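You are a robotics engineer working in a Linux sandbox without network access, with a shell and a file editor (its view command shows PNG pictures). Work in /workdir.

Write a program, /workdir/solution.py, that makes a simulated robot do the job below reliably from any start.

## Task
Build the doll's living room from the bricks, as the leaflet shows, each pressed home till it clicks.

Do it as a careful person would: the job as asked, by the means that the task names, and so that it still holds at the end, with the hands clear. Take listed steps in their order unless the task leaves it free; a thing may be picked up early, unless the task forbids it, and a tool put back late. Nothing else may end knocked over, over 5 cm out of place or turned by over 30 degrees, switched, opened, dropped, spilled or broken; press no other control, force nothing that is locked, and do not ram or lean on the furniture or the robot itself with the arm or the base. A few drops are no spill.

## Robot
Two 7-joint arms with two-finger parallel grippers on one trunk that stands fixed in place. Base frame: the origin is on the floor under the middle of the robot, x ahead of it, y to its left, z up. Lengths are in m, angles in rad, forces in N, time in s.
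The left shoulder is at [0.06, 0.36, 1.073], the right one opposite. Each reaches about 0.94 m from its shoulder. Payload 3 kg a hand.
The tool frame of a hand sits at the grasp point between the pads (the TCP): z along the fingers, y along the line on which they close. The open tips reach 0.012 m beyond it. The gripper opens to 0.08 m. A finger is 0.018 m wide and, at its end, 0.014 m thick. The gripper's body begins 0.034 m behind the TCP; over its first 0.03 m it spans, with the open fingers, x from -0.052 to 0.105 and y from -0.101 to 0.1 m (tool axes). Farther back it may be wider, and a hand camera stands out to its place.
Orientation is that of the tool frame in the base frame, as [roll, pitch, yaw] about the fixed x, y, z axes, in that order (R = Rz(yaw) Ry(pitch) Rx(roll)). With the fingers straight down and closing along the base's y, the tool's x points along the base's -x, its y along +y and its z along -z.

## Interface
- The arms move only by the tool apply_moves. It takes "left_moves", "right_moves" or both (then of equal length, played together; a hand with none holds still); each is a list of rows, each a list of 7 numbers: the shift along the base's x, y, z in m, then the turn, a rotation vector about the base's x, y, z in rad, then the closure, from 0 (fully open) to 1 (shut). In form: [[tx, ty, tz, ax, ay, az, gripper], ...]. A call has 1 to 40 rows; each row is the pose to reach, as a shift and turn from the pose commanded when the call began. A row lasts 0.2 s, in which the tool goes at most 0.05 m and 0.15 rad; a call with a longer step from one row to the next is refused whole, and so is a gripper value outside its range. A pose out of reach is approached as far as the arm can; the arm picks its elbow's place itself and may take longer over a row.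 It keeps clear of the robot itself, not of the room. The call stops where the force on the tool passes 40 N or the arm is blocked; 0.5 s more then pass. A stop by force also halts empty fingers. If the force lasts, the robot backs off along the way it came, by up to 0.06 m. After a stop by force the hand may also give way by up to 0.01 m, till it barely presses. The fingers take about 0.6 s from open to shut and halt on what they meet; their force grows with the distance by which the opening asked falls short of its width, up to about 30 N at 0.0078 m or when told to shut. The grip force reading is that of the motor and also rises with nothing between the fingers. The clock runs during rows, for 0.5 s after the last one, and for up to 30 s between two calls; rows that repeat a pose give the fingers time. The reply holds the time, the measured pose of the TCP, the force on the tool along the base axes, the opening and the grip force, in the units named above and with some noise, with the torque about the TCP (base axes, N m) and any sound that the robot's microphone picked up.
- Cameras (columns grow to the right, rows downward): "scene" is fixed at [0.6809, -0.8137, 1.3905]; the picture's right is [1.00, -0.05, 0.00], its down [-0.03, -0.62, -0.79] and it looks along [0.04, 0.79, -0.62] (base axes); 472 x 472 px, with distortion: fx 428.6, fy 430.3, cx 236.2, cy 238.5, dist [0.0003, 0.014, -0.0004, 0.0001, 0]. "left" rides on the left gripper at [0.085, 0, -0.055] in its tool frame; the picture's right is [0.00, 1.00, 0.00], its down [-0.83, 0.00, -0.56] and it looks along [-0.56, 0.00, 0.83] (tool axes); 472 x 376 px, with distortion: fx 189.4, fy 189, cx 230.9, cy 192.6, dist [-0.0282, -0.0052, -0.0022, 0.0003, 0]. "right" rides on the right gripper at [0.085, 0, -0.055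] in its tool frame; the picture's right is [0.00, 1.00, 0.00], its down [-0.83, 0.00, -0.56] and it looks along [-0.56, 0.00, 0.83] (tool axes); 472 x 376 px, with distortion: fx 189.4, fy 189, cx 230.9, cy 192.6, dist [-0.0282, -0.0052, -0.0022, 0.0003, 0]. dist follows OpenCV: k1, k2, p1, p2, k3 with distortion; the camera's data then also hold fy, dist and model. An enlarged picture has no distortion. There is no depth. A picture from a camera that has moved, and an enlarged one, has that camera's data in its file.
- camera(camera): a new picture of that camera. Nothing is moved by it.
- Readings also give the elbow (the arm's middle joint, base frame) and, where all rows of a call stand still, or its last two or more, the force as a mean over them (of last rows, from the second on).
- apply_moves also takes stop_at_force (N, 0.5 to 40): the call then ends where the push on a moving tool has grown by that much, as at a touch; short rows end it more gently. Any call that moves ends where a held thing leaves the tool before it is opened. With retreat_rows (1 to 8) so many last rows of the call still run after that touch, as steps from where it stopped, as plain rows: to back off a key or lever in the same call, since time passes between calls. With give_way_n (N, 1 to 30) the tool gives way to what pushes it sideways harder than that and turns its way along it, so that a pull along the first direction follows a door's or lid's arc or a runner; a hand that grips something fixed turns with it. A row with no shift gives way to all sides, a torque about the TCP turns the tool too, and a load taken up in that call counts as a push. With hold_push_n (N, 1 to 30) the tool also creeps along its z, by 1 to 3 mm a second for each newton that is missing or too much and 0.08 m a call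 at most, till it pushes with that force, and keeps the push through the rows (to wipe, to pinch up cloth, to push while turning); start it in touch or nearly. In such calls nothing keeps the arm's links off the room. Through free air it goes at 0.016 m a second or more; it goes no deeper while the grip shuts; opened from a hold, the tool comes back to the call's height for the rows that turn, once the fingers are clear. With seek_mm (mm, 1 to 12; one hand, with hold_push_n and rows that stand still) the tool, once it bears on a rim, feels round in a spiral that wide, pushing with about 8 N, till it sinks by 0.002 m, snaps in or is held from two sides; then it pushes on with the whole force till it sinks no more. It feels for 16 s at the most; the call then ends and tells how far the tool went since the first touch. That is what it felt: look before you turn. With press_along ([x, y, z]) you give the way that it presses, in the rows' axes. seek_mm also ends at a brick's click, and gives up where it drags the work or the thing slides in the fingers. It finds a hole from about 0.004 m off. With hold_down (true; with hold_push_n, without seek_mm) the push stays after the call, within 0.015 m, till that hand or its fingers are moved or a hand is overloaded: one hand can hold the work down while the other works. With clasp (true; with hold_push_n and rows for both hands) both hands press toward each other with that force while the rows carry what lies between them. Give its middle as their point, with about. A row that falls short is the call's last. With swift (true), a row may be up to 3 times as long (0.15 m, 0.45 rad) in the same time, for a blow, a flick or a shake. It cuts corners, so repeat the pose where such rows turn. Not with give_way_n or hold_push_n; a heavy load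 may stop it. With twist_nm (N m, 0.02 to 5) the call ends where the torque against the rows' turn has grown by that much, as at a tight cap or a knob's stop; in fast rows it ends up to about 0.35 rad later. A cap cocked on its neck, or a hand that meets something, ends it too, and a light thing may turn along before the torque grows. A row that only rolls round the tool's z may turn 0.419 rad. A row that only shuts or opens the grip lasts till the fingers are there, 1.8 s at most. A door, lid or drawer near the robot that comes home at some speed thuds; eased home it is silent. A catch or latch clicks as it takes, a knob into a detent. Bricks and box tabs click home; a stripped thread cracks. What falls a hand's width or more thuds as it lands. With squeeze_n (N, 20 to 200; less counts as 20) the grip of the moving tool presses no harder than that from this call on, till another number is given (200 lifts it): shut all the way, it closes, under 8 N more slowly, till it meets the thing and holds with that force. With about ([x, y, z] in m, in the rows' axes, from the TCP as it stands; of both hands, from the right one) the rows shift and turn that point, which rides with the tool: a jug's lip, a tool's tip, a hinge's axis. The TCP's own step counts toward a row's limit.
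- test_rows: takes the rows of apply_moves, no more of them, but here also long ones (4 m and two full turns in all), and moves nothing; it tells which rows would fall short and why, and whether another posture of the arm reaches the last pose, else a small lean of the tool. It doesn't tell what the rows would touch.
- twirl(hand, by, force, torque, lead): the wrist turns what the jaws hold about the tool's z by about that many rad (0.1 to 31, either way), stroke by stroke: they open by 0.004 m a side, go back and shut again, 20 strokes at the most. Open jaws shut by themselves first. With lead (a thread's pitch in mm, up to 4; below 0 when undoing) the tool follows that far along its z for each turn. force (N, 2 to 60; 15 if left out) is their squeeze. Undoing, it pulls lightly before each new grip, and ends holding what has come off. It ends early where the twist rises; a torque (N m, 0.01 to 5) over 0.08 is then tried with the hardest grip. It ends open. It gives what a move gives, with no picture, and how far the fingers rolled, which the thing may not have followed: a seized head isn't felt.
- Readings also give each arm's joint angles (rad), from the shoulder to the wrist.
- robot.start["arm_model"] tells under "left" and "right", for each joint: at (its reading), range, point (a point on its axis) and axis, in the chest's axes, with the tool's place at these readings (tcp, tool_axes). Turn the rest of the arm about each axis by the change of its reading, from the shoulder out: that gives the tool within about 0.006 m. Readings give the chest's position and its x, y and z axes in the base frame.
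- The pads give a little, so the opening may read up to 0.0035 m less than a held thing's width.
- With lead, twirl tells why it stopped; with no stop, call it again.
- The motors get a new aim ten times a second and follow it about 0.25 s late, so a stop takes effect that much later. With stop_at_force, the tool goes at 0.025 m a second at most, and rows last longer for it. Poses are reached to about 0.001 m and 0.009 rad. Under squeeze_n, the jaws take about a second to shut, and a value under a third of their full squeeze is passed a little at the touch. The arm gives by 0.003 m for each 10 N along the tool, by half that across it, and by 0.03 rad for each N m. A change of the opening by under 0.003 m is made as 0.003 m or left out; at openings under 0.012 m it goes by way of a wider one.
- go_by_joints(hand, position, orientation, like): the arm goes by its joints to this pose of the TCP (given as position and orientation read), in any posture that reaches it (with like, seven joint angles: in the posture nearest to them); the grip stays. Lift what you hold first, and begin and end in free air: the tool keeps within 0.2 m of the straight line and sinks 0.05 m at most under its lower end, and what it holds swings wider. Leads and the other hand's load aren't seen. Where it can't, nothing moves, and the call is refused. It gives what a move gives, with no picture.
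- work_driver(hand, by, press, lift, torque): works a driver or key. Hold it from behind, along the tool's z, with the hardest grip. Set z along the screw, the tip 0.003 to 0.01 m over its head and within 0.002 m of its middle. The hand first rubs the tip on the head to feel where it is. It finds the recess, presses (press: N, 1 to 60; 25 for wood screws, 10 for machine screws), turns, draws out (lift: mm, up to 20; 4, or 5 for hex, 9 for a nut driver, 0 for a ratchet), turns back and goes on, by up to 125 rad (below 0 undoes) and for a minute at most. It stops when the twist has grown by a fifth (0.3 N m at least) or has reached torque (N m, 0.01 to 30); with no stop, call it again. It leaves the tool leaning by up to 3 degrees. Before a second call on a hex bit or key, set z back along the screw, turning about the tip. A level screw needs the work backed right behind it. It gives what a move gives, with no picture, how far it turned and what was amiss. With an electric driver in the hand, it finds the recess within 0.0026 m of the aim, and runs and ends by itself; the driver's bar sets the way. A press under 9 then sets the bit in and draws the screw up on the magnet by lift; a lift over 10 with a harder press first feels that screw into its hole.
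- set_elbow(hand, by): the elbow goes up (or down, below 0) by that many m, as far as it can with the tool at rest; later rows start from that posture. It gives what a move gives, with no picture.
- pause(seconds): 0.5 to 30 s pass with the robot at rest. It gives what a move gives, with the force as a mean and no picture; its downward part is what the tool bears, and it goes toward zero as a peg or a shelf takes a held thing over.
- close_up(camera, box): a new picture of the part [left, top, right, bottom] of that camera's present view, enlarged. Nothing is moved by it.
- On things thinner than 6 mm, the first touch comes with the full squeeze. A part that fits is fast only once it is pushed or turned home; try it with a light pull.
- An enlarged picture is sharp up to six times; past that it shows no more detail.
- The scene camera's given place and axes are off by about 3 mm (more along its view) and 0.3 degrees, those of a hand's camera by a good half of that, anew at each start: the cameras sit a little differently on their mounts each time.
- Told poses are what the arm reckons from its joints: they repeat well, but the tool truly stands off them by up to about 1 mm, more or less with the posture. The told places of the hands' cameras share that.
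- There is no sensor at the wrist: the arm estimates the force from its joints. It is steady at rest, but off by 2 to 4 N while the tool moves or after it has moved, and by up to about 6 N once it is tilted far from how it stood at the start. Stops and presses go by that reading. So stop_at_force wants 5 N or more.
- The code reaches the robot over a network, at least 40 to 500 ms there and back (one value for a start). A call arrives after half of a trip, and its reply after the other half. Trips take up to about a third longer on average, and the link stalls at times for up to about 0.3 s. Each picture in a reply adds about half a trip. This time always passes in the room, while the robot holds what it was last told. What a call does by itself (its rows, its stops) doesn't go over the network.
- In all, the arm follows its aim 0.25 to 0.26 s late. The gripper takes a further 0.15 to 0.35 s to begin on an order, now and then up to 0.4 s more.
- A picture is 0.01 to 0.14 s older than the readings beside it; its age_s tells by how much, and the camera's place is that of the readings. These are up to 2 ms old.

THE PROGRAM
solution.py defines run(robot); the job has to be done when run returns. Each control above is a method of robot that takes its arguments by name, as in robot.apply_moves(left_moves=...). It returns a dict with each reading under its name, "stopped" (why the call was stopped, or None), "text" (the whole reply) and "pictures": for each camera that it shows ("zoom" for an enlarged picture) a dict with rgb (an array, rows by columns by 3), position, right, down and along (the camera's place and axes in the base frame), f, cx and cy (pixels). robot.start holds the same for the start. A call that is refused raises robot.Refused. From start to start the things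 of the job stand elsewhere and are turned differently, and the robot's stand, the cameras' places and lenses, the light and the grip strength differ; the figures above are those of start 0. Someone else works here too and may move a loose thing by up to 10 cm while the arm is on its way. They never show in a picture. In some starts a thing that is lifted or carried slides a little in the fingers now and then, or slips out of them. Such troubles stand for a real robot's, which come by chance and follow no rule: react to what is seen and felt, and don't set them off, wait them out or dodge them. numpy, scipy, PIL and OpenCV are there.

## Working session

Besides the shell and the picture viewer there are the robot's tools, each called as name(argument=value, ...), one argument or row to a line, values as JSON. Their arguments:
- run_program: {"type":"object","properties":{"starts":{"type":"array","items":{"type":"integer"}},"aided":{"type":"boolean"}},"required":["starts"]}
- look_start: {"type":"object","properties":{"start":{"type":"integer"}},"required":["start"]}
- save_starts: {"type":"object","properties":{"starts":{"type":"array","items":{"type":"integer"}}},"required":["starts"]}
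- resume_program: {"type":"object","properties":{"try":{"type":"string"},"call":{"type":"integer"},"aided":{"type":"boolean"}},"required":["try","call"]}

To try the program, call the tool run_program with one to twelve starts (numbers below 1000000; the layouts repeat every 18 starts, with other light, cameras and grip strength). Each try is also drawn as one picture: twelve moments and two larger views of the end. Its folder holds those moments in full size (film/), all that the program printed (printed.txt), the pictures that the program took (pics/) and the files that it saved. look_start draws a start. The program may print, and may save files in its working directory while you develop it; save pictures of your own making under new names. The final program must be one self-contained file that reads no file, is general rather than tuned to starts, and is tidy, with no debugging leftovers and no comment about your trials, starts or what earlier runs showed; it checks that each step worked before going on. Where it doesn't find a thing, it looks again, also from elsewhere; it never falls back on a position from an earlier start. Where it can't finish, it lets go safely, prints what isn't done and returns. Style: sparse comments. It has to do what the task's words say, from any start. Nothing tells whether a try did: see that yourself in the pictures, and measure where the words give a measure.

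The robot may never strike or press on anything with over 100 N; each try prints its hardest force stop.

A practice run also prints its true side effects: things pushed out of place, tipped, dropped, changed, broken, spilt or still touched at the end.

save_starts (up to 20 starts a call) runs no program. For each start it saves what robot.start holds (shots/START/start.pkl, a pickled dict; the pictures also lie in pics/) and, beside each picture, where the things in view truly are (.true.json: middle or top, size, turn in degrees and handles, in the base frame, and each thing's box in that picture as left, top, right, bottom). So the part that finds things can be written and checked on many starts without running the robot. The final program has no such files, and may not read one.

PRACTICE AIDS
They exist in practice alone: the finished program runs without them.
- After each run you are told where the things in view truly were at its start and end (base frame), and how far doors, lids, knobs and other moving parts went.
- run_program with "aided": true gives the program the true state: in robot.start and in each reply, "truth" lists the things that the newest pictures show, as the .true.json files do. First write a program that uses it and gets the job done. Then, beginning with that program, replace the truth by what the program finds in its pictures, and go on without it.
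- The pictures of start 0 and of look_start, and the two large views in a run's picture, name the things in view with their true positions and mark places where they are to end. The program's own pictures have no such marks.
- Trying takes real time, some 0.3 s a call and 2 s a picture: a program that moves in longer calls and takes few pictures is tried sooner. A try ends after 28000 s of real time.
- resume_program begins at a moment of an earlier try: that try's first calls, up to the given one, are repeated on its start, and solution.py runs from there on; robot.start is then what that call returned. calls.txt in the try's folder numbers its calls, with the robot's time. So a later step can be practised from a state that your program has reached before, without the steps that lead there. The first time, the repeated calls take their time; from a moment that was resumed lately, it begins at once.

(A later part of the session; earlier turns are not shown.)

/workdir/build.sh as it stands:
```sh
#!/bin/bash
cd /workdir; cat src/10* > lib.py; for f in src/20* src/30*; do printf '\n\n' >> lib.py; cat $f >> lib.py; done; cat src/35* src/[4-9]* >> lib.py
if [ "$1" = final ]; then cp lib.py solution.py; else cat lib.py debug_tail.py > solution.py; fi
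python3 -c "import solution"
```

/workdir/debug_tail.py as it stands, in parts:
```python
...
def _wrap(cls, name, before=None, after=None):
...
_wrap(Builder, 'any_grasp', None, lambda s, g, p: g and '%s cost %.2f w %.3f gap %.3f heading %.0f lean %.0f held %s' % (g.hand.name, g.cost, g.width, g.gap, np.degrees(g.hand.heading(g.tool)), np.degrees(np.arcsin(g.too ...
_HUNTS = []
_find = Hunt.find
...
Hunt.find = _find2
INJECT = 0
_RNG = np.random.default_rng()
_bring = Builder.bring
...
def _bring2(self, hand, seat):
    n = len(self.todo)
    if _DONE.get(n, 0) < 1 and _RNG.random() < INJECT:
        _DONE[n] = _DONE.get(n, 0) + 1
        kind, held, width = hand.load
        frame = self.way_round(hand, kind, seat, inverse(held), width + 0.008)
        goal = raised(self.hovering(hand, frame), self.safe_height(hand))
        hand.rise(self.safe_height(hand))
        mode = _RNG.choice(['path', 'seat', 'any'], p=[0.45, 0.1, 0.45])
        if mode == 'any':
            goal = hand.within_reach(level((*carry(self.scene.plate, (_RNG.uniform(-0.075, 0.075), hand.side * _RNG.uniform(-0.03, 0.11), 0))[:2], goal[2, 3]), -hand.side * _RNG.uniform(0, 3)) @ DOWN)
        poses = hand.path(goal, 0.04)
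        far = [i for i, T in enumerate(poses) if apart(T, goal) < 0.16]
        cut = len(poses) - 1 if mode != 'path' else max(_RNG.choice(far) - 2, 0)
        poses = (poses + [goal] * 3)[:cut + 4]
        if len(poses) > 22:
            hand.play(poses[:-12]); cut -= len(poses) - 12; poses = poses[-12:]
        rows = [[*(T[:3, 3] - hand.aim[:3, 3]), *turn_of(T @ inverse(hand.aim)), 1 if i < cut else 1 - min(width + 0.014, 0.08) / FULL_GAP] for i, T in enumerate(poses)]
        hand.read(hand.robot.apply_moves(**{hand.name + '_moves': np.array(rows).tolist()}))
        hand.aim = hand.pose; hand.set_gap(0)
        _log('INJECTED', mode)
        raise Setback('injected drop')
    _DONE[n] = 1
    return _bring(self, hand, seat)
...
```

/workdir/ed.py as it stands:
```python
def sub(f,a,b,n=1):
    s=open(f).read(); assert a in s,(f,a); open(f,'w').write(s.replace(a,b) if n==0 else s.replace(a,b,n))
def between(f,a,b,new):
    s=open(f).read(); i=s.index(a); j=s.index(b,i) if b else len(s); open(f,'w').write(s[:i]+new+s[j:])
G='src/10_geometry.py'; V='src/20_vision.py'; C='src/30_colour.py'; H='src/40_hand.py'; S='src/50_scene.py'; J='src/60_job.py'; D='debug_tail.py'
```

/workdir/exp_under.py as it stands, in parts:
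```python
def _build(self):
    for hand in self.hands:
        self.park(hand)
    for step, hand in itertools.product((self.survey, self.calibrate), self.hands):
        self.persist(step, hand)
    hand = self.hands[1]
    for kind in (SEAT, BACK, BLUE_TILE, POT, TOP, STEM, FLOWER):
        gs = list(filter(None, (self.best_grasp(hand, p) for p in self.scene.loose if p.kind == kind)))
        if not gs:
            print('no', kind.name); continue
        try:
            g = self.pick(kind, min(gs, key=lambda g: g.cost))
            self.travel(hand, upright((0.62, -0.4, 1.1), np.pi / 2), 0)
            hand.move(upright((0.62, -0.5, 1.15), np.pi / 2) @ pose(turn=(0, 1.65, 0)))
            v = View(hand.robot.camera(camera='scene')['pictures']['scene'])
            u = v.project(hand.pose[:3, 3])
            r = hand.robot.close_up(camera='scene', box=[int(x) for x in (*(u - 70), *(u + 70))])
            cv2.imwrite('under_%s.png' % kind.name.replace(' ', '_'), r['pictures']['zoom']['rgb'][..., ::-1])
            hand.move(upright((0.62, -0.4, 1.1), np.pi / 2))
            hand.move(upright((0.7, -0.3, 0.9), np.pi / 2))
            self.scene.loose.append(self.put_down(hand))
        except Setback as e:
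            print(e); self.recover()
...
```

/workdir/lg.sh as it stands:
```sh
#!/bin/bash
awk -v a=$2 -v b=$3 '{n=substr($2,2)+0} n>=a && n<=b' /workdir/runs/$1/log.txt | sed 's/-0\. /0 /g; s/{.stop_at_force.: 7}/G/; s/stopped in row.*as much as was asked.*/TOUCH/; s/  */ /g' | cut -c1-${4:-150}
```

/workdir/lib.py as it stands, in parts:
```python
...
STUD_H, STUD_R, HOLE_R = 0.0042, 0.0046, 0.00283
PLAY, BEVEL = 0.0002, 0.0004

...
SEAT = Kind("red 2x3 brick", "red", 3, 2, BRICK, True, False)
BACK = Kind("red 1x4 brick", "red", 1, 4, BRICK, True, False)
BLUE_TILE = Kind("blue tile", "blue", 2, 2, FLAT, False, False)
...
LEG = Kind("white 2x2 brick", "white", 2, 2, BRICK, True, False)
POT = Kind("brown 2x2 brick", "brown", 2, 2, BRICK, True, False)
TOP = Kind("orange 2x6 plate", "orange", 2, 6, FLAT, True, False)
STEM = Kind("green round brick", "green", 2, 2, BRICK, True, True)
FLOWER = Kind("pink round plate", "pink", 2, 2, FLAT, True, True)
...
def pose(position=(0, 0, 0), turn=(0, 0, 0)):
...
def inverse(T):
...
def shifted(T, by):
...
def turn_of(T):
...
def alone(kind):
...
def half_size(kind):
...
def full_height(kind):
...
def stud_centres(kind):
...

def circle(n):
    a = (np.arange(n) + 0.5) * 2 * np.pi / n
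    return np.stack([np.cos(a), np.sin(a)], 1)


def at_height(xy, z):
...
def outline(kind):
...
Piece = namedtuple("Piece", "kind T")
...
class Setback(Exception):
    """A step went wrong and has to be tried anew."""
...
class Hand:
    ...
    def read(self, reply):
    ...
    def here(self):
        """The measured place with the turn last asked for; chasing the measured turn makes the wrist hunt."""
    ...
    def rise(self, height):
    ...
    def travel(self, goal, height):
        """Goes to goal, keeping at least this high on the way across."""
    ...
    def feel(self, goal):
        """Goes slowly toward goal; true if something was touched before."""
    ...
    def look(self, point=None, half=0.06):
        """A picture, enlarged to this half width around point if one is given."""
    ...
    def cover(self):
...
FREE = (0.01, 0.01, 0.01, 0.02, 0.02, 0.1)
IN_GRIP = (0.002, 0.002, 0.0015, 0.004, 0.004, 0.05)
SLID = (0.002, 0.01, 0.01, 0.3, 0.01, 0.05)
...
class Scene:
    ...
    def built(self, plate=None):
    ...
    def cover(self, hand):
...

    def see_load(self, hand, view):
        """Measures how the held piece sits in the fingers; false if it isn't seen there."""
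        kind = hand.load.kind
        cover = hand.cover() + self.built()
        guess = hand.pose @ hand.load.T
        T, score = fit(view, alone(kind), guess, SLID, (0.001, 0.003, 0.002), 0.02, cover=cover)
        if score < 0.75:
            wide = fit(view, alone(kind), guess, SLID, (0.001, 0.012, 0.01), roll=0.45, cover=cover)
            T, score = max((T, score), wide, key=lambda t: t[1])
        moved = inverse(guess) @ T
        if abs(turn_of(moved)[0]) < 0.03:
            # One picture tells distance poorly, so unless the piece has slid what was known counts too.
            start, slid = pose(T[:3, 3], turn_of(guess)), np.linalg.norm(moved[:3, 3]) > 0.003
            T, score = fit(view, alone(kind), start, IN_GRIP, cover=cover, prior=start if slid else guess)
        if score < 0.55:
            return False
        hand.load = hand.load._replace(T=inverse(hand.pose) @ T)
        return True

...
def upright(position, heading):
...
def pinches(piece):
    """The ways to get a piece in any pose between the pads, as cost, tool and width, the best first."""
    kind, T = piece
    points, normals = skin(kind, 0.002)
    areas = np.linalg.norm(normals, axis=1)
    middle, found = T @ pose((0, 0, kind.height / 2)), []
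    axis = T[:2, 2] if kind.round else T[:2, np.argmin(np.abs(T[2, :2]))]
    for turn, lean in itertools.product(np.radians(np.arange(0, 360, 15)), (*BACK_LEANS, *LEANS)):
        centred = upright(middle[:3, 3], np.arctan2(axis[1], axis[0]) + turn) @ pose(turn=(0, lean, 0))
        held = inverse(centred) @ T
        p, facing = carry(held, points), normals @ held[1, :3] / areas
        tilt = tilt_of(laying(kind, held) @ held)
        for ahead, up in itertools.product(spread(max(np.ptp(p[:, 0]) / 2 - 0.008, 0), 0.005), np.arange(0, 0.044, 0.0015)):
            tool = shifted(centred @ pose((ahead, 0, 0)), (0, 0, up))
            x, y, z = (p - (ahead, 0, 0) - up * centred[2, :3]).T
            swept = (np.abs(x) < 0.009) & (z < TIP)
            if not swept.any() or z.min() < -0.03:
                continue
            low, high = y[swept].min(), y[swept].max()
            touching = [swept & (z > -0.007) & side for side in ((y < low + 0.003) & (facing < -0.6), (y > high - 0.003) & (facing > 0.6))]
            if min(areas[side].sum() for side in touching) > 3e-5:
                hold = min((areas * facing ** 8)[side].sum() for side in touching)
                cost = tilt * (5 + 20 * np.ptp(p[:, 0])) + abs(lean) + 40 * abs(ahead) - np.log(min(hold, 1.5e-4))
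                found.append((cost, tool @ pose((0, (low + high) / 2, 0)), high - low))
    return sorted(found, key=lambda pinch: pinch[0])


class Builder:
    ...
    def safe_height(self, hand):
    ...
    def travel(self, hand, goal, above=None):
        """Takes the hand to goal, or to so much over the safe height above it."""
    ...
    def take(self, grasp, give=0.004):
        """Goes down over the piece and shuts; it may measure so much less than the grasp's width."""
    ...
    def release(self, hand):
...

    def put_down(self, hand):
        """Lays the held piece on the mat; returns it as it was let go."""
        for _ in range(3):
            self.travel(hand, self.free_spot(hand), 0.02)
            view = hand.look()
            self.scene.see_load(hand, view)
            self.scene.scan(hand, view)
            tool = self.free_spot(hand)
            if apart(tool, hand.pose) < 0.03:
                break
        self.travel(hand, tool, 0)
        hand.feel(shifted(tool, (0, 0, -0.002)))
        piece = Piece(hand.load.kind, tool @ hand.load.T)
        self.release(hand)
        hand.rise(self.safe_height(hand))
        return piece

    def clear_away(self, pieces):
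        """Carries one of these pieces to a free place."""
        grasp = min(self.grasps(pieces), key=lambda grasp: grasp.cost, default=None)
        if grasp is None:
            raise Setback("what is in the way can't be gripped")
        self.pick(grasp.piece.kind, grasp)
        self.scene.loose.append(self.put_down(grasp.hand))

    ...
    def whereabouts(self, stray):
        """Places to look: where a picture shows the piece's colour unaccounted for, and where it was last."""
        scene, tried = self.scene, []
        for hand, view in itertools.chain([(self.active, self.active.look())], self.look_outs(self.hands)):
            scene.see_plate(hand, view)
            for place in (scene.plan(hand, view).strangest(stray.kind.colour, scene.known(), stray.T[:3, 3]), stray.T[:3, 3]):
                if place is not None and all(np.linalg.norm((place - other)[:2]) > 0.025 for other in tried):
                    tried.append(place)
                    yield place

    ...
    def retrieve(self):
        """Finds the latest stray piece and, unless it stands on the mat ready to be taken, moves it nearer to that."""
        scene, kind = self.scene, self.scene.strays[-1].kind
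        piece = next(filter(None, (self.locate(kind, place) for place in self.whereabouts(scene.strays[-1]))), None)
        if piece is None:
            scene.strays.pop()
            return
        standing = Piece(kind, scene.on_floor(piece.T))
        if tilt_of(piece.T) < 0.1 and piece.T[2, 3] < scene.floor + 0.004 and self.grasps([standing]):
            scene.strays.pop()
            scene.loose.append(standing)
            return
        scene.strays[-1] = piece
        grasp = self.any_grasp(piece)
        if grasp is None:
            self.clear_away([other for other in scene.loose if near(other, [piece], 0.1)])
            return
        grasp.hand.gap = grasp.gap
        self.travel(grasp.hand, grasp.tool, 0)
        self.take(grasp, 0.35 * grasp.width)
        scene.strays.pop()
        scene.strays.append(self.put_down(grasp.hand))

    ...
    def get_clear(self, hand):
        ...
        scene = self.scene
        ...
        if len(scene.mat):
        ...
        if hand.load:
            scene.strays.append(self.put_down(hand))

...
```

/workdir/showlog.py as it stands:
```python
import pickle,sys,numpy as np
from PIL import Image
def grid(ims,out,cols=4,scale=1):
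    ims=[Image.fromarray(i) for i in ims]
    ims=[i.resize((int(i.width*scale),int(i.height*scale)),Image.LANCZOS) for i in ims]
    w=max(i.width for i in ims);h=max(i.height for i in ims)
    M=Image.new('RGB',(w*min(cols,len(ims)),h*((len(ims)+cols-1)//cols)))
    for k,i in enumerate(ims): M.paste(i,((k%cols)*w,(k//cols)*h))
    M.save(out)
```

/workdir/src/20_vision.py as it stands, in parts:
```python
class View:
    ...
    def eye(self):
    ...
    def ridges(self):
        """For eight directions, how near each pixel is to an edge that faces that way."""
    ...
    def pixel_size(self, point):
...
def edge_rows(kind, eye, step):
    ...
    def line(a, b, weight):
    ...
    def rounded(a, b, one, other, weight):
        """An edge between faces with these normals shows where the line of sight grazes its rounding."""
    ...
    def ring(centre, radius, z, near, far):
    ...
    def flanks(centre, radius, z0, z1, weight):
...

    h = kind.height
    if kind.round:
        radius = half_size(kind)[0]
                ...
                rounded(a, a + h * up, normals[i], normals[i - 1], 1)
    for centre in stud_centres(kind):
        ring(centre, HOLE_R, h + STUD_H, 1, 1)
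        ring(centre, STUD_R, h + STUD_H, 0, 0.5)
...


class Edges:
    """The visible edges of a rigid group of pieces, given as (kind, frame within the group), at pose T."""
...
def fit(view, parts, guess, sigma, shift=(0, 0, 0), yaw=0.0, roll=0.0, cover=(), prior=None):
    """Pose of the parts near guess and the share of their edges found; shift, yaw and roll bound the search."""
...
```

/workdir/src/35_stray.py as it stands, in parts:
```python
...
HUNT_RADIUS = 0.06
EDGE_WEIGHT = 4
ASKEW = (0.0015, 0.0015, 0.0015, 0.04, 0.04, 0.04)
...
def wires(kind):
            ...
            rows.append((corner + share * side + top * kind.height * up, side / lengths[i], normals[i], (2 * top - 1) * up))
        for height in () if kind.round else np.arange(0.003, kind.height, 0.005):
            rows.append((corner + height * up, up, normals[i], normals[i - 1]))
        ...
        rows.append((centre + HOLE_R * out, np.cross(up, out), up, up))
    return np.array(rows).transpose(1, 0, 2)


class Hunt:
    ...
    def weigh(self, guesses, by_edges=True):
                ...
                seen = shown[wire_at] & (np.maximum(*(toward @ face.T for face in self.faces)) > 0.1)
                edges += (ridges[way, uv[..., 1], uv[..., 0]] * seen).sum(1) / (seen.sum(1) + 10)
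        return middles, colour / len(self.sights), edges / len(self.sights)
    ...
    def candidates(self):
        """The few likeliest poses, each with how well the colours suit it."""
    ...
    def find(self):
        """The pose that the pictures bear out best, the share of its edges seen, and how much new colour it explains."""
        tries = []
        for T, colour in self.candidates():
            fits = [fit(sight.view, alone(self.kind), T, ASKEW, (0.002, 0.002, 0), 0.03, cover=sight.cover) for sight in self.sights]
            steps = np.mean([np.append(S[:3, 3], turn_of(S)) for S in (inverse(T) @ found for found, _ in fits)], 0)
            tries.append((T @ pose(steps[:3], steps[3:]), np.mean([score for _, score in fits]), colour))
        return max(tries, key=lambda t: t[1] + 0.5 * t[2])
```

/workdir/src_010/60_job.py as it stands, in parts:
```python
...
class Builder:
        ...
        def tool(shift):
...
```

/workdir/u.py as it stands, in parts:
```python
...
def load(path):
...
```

```bash
cd /workdir && python3 - <<'E'
s=open('exp_under.py').read()
s=s.replace('''    hand = self.hands[1]
    for kind in (SEAT, BACK, BLUE_TILE, POT, TOP, STEM, FLOWER):
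''','''    for kind in (SEAT, LEG, TOP, BACK, BLUE_TILE, STEM, FLOWER):
        hand = self.hands[kind in (SEAT, LEG, TOP)]; sd = hand.side
''')
s=s.replace("(0.62, -0.4, 1.1), np.pi / 2","(0.62, 0.35 * sd, 1.1), -sd * np.pi / 2").replace("upright((0.62, -0.5, 1.15), np.pi / 2) @ pose(turn=(0, 1.65, 0))","upright((0.62, 0.3 * sd - 0.2, 1.15), -sd * np.pi / 2) @ pose(turn=(0, -sd * 1.55, 0))").replace("(0.7, -0.3, 0.9), np.pi / 2","(0.7, 0.3 * sd, 0.9), -sd * np.pi / 2")
s=s.replace("(*(u - 70), *(u + 70))","(*(u - (70 if sd < 0 else 30)), *(u + (70 if sd < 0 else 30)))")
open('exp_under.py','w').write(s)
E
cat lib.py debug_tail.py exp_under.py > solution.py
```

```text
(no output)
```

run_program(
  starts=[108],
)

```text
start 108: the program ran to its end; ended at 316 s after 168 calls; force stops 0; side effects: none; picture: runs/014_start108/film.png
truly, at the start (base frame, m): beige base plate middle [0.751, -0.018, 0.751], turned -88.0 degrees; red two-by-three brick middle [0.859, 0.352, 0.758], turned -88.0 degrees; red two-by-three brick middle [0.738, 0.344, 0.758], turned 94.0 degrees; red two-by-three brick middle [0.759, -0.189, 0.758], turned 90.0 degrees; red two-by-three brick middle [0.707, -0.38, 0.758], turned 91.0 degrees; red two-by-three brick middle [0.824, -0.187, 0.758], turned -88.0 degrees; red two-by-three brick middle [0.737, 0.268, 0.758], turned -87.0 degrees; blue two-by-two building tile middle [0.802, 0.281, 0.749], turned 90.0 degrees; white two-by-two building tile middle [0.76, -0.258, 0.749], turned -84.0 degrees; white two-by-two building tile middle [0.831, -0.331, 0.749], turned -92.0 degrees; blue two-by-two building tile middle [0.679, 0.165, 0.749], turned 92.0 degrees; red one-by-four brick middle [0.667, 0.243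, 0.758], turned 92.0 degrees; red one-by-four brick middle [0.663, 0.337, 0.758], turned 93.0 degrees; red two-by-three brick middle [0.795, 0.349, 0.758], turned 96.0 degrees; red two-by-three brick middle [0.823, -0.262, 0.758], turned -86.0 degrees; white two-by-two brick middle [0.865, 0.283, 0.758], turned 93.0 degrees
truly, at the end (base frame, m): beige base plate middle [0.691, 0.019, 0.751], turned -88.0 degrees; red two-by-three brick middle [0.859, 0.352, 0.758], turned -88.0 degrees; red two-by-three brick middle [0.738, 0.344, 0.758], turned 94.0 degrees; red two-by-three brick middle [0.784, -0.384, 0.758], turned -180.0 degrees; red two-by-three brick middle [0.707, -0.38, 0.758], turned 91.0 degrees; red two-by-three brick middle [0.824, -0.187, 0.758], turned -88.0 degrees; red two-by-three brick middle [0.737, 0.268, 0.758], turned -87.0 degrees; blue two-by-two building tile middle [0.802, 0.281, 0.749], turned 90.0 degrees; white two-by-two building tile middle [0.76, -0.258, 0.749], turned -84.0 degrees; white two-by-two building tile middle [0.831, -0.331, 0.749], turned -92.0 degrees; blue two-by-two building tile middle [0.676, 0.251, 0.772], turned 90.0 degrees; red one-by-four brick middle [0.676, 0.264, 0.758], turned 90.0 degrees; red one-by-four brick middle [0.663, 0.337, 0.758], turned 93.0 degrees; red two-by-three brick middle [0.795, 0.349, 0.758], turned 96.0 degrees; red two-by-three brick middle [0.823, -0.262, 0.758], turned -86.0 degrees; white two-by-two brick middle [0.865, 0.283, 0.758], turned 93.0 degrees
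not built: the last 20 pieces of the leaflet, from the red 2x3 brick on
clicks 0 pulled [-0.061  0.037  0.   ]
sim 316 real 595
```

```bash
cd /workdir && ls runs/014_start108; python3 - <<'E'
from dbg import *
import glob
ims=[cv2.imread(f)[...,::-1] for f in sorted(glob.glob('runs/014_start108/under_*.png'))]
montage(ims,'v/a.png',4,1)
E
grep -n "pick \|put_down\|SETB" runs/014_start108/log.txt | cut -c1-120
```

```text
calls.txt
film
film.png
hunts.pkl
log.txt
pics
printed.txt
solution.py
state.pkl
under_blue_tile.png
under_green_round_brick.png
under_orange_2x6_plate.png
under_pink_round_plate.png
under_red_1x4_brick.png
under_red_2x3_brick.png
under_white_2x2_brick.png
109:  86.5 #39 pick right [759.24 -191.37 746.42 | 0.00 0.00 90.26] cost 0.16 final True gap 0.064 heading 0 tilt 0
128: 109.9 #51 put_down 
140: 119.6 #57 pick right [703.64 -309.76 746.35 | -0.00 -0.00 -172.86] cost 0.62 final True gap 0.040 heading 97 tilt 0
160: 141.6 #69 put_down 
175: 151.2 #75 pick right [700.86 -215.45 746.14 | -0.00 -0.00 -177.94] cost 0.00 final True gap 0.048 heading 92 tilt 0
191: 172.6 #87 put_down 
205: 183.4 #93 pick left [665.04 243.60 746.39 | 0.00 0.00 1.43] cost 0.08 final True gap 0.032 heading -89 tilt 0
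225: 209.2 #106 put_down 
241: 218.9 #112 pick left [680.75 163.99 745.89 | 0.00 0.00 1.73] cost 0.00 final True gap 0.048 heading -88 tilt 0
258: 240.8 #124 put_down 
271: 248.6 #130 pick left [744.72 198.42 746.02 | 0.00 0.00 -0.88] cost 0.00 final True gap 0.048 heading -91 tilt 0
290: 269.9 #142 put_down 
305: 280.0 #148 pick left [806.15 216.95 746.32 | 0.00 0.00 7.75] cost 0.02 final True gap 0.048 heading -82 tilt 0
324: 302.1 #160 put_down 
```

View /workdir/v/a.png

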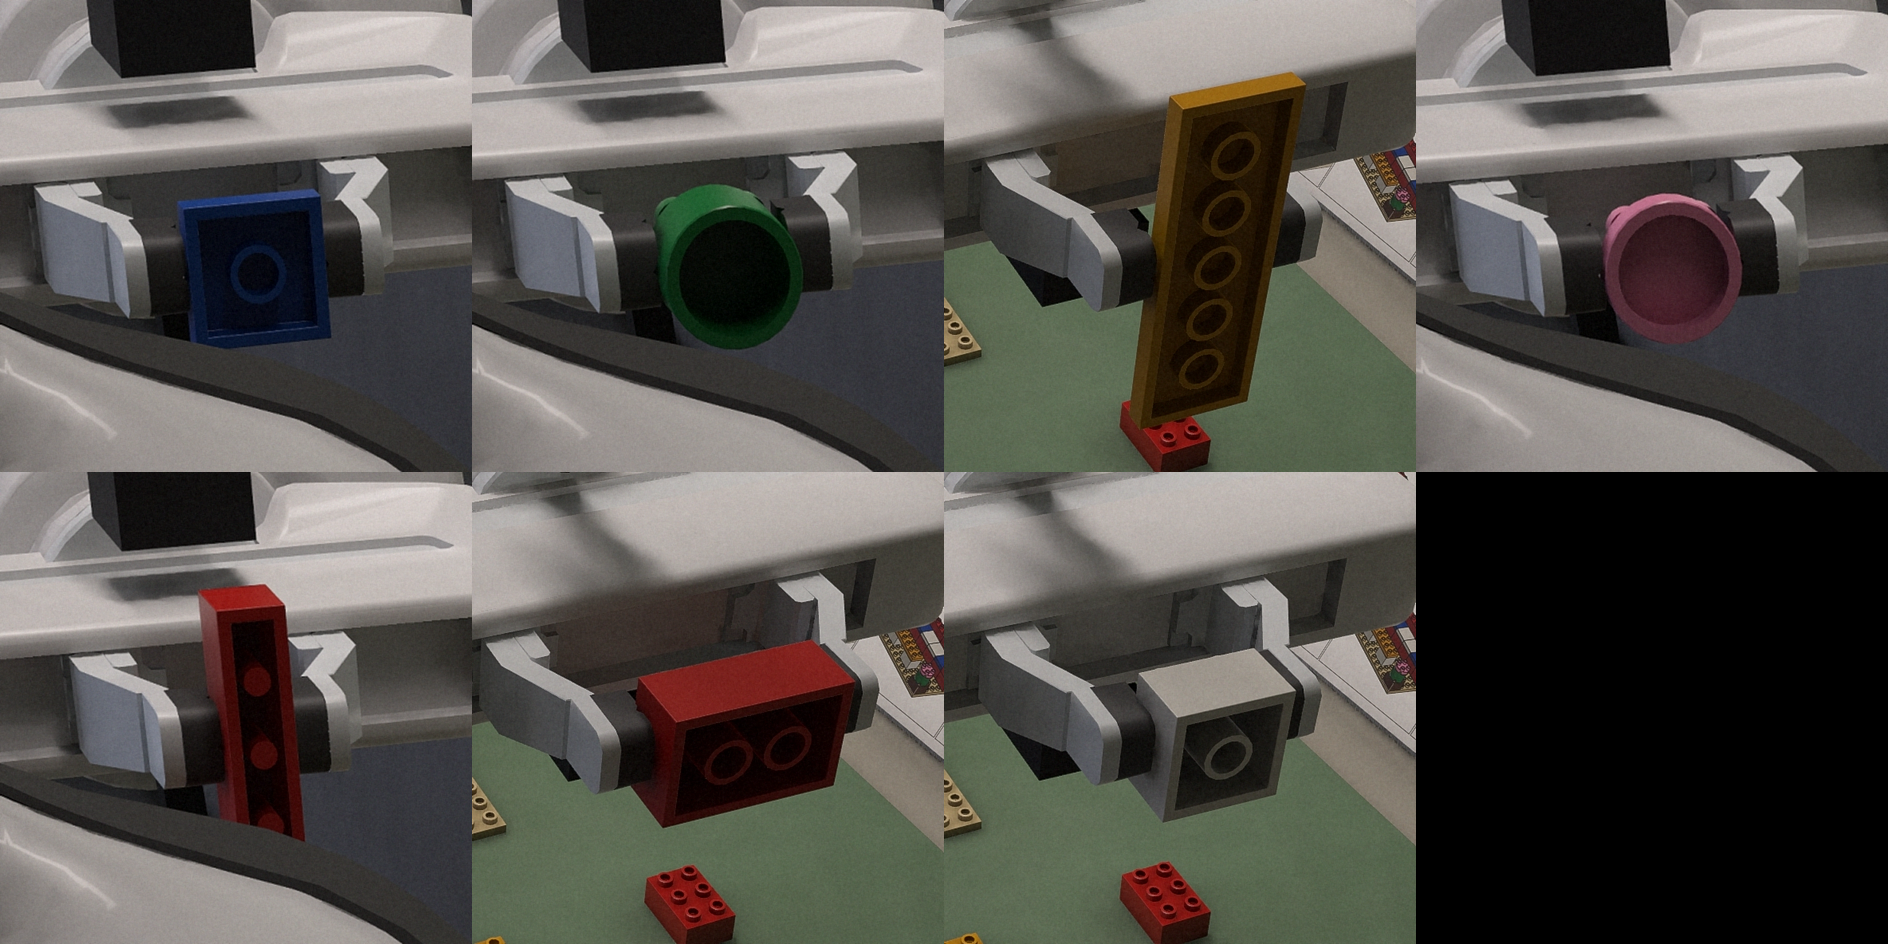

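```bash
cd /workdir && ./lg.sh 014_start108 106 129 190; python3 rp.py 014_start108 113 126
```

```text
 209.2 #106 mv l 8 [ 80.3 -50. -200.3] [0 0 0.] -> [0.7, 0.2997, 0.8992] F [0.7, -1.4, 3.2] o 0.015 30.3 
 209.2 #106 put_down 
 211.1 #107 mv l 5 [-24. -36. -77.5] [0 0 0.] -> [0.6755, 0.2638, 0.8216] F [-1.8, -0.1, 2.6] o 0.015 30.0 
 211.1 #108 camera {'camera': 'left'} 
 211.1 #108 fit see_load red 1x4 brick [-0.32 -1.05 -0.05 | -0.33 -0.02 -0.02] 0.93
 211.1 #108 fit see_load red 1x4 brick [-0.02 0.40 0.17 | -0.02 -0.00 -0.05] 0.94
 211.1 #108 see_load => True [-0.33 -0.37 0.29 | -0.02 -0.00 -0.05]
 211.1 #108 identify => white tile 617 260 86 z 0.0 d 2.7 0.17
 211.1 #108 identify => red 1x4 brick 663 338 3 z -0.1 d 0.4 0.76
 211.1 #108 identify => red 2x3 brick 738 269 94 z -0.3 d 0.5 0.89
 211.1 #108 identify => red 2x3 brick 738 345 94 z -0.2 d 0.4 0.97
 211.1 #108 identify => blue tile 803 282 0 z -0.3 d 1.6 0.99
 211.1 #108 identify => pink round plate 806 217 5 z -0.0 d 0.5 0.78
 213.5 #109 mv l 1 [ 0. 0. -19.8] [0. 0. 0.] -> [0.6759, 0.2636, 0.8021] F [-0.2, -1.2, 1.9] o 0.015 30.0 
 216.1 #110 mv l 10 [ -0.4 0.2 -37.9] [0 0 0.] -> [0.6761, 0.2637, 0.7658] F [0.1, -3.7, 6.1] o 0.015 29.8 G 
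 217.5 #111 mv l 3 [0. 0. 0.] [0. 0. 0.] -> [0.6752, 0.2639, 0.7638] F [-0.5, -3.4, 1.9] o 0.0238 0.0 
 218.9 #112 mv l 4 [ 0. 0. 30.1] [0 0 0.] -> [0.6755, 0.264, 0.7941] F [0.6, -0.3, 0.8] o 0.0238 0.1 
 218.9 #112 pick left [680.75 163.99 745.89 | 0.00 0.00 1.73] cost 0.00 final True gap 0.048 heading -88 tilt 0
 220.5 #113 mv l 5 [ 5.1 -101.1 21.4] [ 0. 0 1.7] -> [0.6809, 0.1622, 0.8157] F [0.4, 0.0, 0.4] o 0.0479 0.0 
 220.5 #114 camera {'camera': 'left'} 
 220.5 #114 identify => white tile 624 149 89 z -0.2 d 2.0 0.27
 220.5 #114 identify => blue tile 679 166 2 z -0.4 d 0.9 1.00
 220.5 #114 identify => green round brick 745 198 -1 z -0.4 d 0.6 0.90
 220.5 #114 identify => pink round plate 806 217 7 z -0.2 d 0.2 0.88
 222.9 #115 mv l 4 [ -1.7 2.2 -26.2] [0 0 0.3] -> [0.679, 0.1646, 0.7893] F [-0.7, -3.0, 1.9] o 0.0479 0.0 
 225.2 #116 mv l 8 [ 0.2 -0.2 -28.7] [0 0 -0.] -> [0.6789, 0.1645, 0.7604] F [-0.6, -2.4, 3.0] o 0.0479 0.0 G 
 227.2 #117 mv l 3 [0. 0. 0.] [ 0. 0 -0.] -> [0.6789, 0.1645, 0.7606] F [-0.5, -2.5, 3.0] o 0.0309 30.2 
 228.6 #118 mv l 4 [ 0. 0. 35.8] [0 0 0.] -> [0.6791, 0.1649, 0.7961] F [-0.8, -1.6, -0.6] o 0.0309 29.4 
 231.5 #119 mv l 12 [-59.2 184. 304. ] [ 0. 0 -2.] -> [0.6193, 0.3493, 1.1001] F [-0.1, -0.1, 0.1] o 0.0309 30.1 
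 234.9 #120 mv l 14 [ 0.6 -250.4 50. ] [-88.8 0 0. ] -> [0.6202, 0.0988, 1.1503] F [1.2, -1.0, -0.4] o 0.0309 30.0 
 234.9 #121 camera {'camera': 'scene'} 
 234.9 #122 close_up {'camera': 'scene', 'box': [128, 25, 188, 85]} 
 238.6 #123 mv l 14 [ -0.3 250.1 -50.2] [88.8 0. 0. ] -> [0.6199, 0.3487, 1.1003] F [0.3, -0.6, 1.0] o 0.0309 30.4 
 240.8 #124 mv l 8 [ 80. -49.8 -200.2] [0 0 0.] -> [0.6997, 0.2988, 0.9002] F [1.0, -0.3, 2.0] o 0.0309 29.8 
 240.8 #124 put_down 
 242.5 #125 mv l 5 [-24. -48. -83.8] [0 0 0.] -> [0.6757, 0.2507, 0.816] F [1.1, 0.8, 1.7] o 0.0309 30.0 
 242.5 #126 camera {'camera': 'left'} 
 242.5 #126 fit see_load blue tile [-0.25 -1.20 -0.65 | 0.79 -0.01 0.15] 0.89
 242.5 #126 fit see_load blue tile [-0.01 -0.07 0.07 | 0.04 -0.00 0.14] 0.89
 242.5 #126 see_load => True [-0.26 -1.34 -0.55 | 0.04 -0.00 0.14]
 242.5 #126 identify => red 2x3 brick 738 270 94 z -0.1 d 0.9 0.92
 242.5 #126 identify => blue tile 803 282 0 z -0.4 d 0.8 1.00
 242.5 #126 identify => pink round plate 806 218 6 z -0.0 d 0.5 0.88
 244.6 #127 mv l 1 [ 0. 0. -19.1] [0 0 0.] -> [0.6758, 0.2508, 0.7977] F [0.3, 0.5, 1.1] o 0.0309 29.7 
 246.4 #128 mv l 10 [ -0.1 -0.1 -38.2] [0 0 0.] -> [0.677, 0.2503, 0.7839] F [0.0, -1.9, 1.1] o 0.0309 30.3 G ["TOUCH
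 247.8 #129 mv l 3 [0. 0. 0.] [0 0 -0.] -> [0.6762, 0.2507, 0.7838] F [0.3, -1.4, 0.2] o 0.0398 0.0 Traceback (most recent call last):
  File "/workdir/rp.py", line 14, in <module>
    ims=[at(sys.argv[1],int(c))[2].rgb for c in sys.argv[2:]]
         ~~^^^^^^^^^^^^^^^^^^^^
  File "/workdir/rp.py", line 8, in at
    S=states(run); F=files(run); F=F[len(F)-len(S):]; i=[s['call'] for s in S].index(call); s=S[i]
                                                        ~~~~~~~~~~~~~~~~~~~~~~~~~~~~^^^^^^
ValueError: 113 is not in list
```

```bash
cd /workdir && python3 - <<'E'
from ed import *
X='src/35_stray.py'
sub(G,"PLAY, BEVEL = 0.0002, 0.0004","WALL, PLAY, BEVEL = 0.003, 0.0002, 0.0004")
sub(G,'''def circle(n):''','''def underside_rings(kind):
    """Centre and radius of the rim, pins or tubes that show from below."""
    if kind.round:
        return [(np.zeros(2), half_size(kind)[0] - WALL)]
    centres = stud_centres(kind._replace(nx=max(kind.nx - 1, 1), ny=kind.ny - 1, studs=True))
    return list(itertools.product(centres, (0.0031,) if kind.nx == 1 else (0.0047, 0.0065)))


def circle(n):''')
between(V,"    h = kind.height\n","    for centre in stud_centres(kind):\n        ring(centre, HOLE_R",'''    h, below = kind.height, eye[2] < 0
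    if kind.round:
        radius = half_size(kind)[0]
        ring(np.zeros(2), radius, h, 0.6, 1)
        ring(np.zeros(2), radius, -BEVEL * below, 1, below)
        flanks(np.zeros(2), radius, 0, h, 1)
    else:
        corners, up = at_height(outline(kind), 0), np.array([0, 0, 1])
        sides = np.roll(corners, -1, 0) - corners
        normals = np.cross(sides, up) / np.linalg.norm(sides, axis=1, keepdims=True)
        facing = (normals * (eye - corners)).sum(1) > 0
        for i, (a, b) in enumerate(zip(corners, corners + sides)):
            rounded(a + h * up, b + h * up, normals[i], up, 0.6 if facing[i] else 1)
            if below:
                for inset in (0, WALL):
                    line(*(p - inset * np.sign(p) - BEVEL * up for p in (a, b)), 1)
            elif facing[i]:
                rounded(a, b, normals[i], -up, 1)
            if facing[i] != facing[i - 1]:
                rounded(a, a + h * up, normals[i], normals[i - 1], 1)
    for centre, radius in underside_rings(kind) if below else ():
        ring(centre, radius, -BEVEL, 0.7, 0.7)
''')
between(X,"        for height in () if kind.round","    return np.array(rows).transpose",'''            if not (top or kind.round):
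                rows.append((corner + share * side - WALL * normals[i], side / lengths[i], -up, -up))
        for height in () if kind.round else np.arange(0.003, kind.height, 0.005):
            rows.append((corner + height * up, up, normals[i], normals[i - 1]))
    rings = [(centre, HOLE_R, full_height(kind), up) for centre in stud_centres(kind)]
    for centre, radius, height, normal in rings + [(*ring, 0, -up) for ring in underside_rings(kind)]:
        for out in at_height(circle(max(int(radius / 0.0008), 6)), 0):
            rows.append((np.append(centre, height) + radius * out, np.cross(up, out), normal, normal))
''')
sub(X,"edges += (ridges[way, uv[..., 1], uv[..., 0]] * seen).sum(1) / (seen.sum(1) + 10)","edges += ((ridges[way, uv[..., 1], uv[..., 0]] - 0.06) * seen).mean(1)")
sub(X,"EDGE_WEIGHT = 4","EDGE_WEIGHT = 8")
between(X,"        tries = []\n        for T, colour in self.candidates",None,'''        tries = []
        for T, colour in self.candidates():
            steps, seen, due = [], 0, 0
            for view, cover, *_ in self.sights:
                found, score = fit(view, alone(self.kind), T, ASKEW, (0.002, 0.002, 0), 0.03, cover=cover)
                length = Edges(view, alone(self.kind), found, cover).weights.sum() * view.pixel_size(T[:3, 3])
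                seen, due = seen + score * length, due + length
                steps.append(np.append((inverse(T) @ found)[:3, 3], turn_of(inverse(T) @ found)))
            step = np.mean(steps, 0)
            merit = (seen - 0.45 * due) / (len(self.sights) * 2 * half_size(self.kind).sum()) + 0.5 * colour
            tries.append((merit, T @ pose(step[:3], step[3:]), seen / max(due, 1e-9), colour))
        return max(tries, key=lambda t: t[0])[1:]
''')
sub(J,'''    def put_down(self, hand):
        """Lays the held piece on the mat; returns it as it was let go."""
''','''    def put_down(self, hand, sure=True):
        """Lays the held piece on the mat; unless it is sure to stand there, it is listed as a stray."""
''')
sub(J,'''        hand.feel(shifted(tool, (0, 0, -0.002)))
        piece = Piece(hand.load.kind, tool @ hand.load.T)
        self.release(hand)
        hand.rise(self.safe_height(hand))
        return piece
''','''        hand.feel(shifted(tool, (0, 0, -0.002)))
        if hand.pose[2, 3] > tool[2, 3] + 0.006:
            raise Setback("the place on the mat is not free")
        (self.scene.loose if sure else self.scene.strays).append(Piece(hand.load.kind, tool @ hand.load.T))
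        self.release(hand)
        hand.rise(self.safe_height(hand))
''')
sub(J,"self.scene.loose.append(self.put_down(grasp.hand))","self.put_down(grasp.hand)",0)
sub(J,"scene.strays.append(self.put_down(grasp.hand))","self.put_down(grasp.hand, sure=False)")
sub(J,"scene.strays.append(self.put_down(hand))","self.put_down(hand, sure=False)")
sub(D,"INJECT = 0\n","INJECT = 1\n")
sub(D,"p=[0.45, 0.1, 0.45]","p=[0.4, 0.1, 0.5]")
E
./build.sh && python3 hunt.py
```

```text
[ 0.67081635 -0.13449113  0.76438709]
5.044917106628418
0.49 [ 670.03 -114.43  776.13   91.6    94.94  -46.62]
0.572 [ 671.47 -129.54  775.99 -125.11  124.27    4.09]
0.601 [ 671.64 -116.63  776.35  129.43   -1.89    0.44]
0.501 [ 669.9  -128.6   755.27   -8.29    2.6   -89.6 ]
0.562 [ 672.54 -127.93  755.35   -1.18   -0.73   89.93]
8.103309392929077
[ 672.6  -127.81  755.5    -1.54   -0.37   89.7 ] 0.7154292903968393 0.5615328666801922 11.725817680358887
13218 15.425353288650513
8.880182007306688 [ 0.    0.    9.6   0.56 -1.43 74.99] 0.03729117589161629
8.880182007306688 [-0.02 -0.03 11.1   0.56 -1.43 74.99] 0.03729117589161629
8.880182007306688 [-0.04 -0.06 12.6   0.56 -1.43 74.99] 0.03729117589161629
8.880182007306688 [-0.05 -0.1  14.1   0.56 -1.43 74.99] 0.03727784419622468
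8.880182007306688 [   0.      0.      9.6     1.53    0.6  -105.  ] 0.03729117589161629
```

```bash
cd /workdir && python3 - <<'E'
from ed import *
sub(J,'''            if min(areas[side].sum() for side in touching) > 3e-5:
                hold = min((areas * facing ** 8)[side].sum() for side in touching)
                cost = tilt * (5 + 20 * np.ptp(p[:, 0])) + abs(lean) + 40 * abs(ahead) - np.log(min(hold, 1.5e-4))
''','''            hold = min(areas[side].sum() for side in touching)
            if hold > 3e-5:
                skew = np.arccos(min(np.abs(facing[side]).max() for side in touching).clip(0, 1))
                cost = tilt * (5 + 20 * np.ptp(p[:, 0])) + 4 * skew + abs(lean) + 40 * abs(ahead) - 20 * up - np.log(min(hold, 2e-4))
''')
sub(J,'''        scene, tried = self.scene, []
''','''        scene, tried = self.scene, []
        self.active.rise(scene.floor + 0.15)
''')
sub(J,'''        grasp.hand.gap = grasp.gap
        self.travel(grasp.hand, grasp.tool, 0)
        self.take(grasp, 0.35 * grasp.width)
''','''        grasp.hand.gap = grasp.gap
        self.travel(grasp.hand, grasp.tool, 0)
        shift = scene.see_shift(grasp.hand, piece)
        self.take(grasp._replace(piece=Piece(kind, shifted(piece.T, shift)), tool=shifted(grasp.tool, shift)), 0.35 * grasp.width)
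''')
sub(S,'''    def see_load(self''','''    def see_shift(self, hand, piece):
        """How far beside its known place a piece in any pose shows from here."""
        view, place = hand.look(piece.T[:3, 3], 0.1), pose(piece.T[:3, 3])
        T, score = fit(view, [(piece.kind, inverse(place) @ piece.T)], place, BESIDE, (0.003, 0.003, 0), cover=hand.cover() + self.built())
        return (T - place)[:3, 3] * (score > 0.6)

    def see_load(self''')
sub(S,"IN_GRIP =","BESIDE = (0.003, 0.003, 0.0003, 0.02, 0.02, 0.02)\nIN_GRIP =")
sub(D,"_HUNTS = []","_wrap(Scene, 'see_shift', None, lambda s, v, *a: (v * 1000).round(1))\n_HUNTS = []")
E
./build.sh && python3 hunt.py | tail -3
```

```text
8.494596906721604 [-0.08 -0.19 18.6   0.38 -1.54 89.99] 0.03175064134471377
8.494596906721604 [ -0.08  -0.19  18.6    1.54   0.38 -90.  ] 0.031750641344713774
8.524596906721603 [-0.07 -0.16 17.1   0.38 -1.54 89.99] 0.03177158954488192
```

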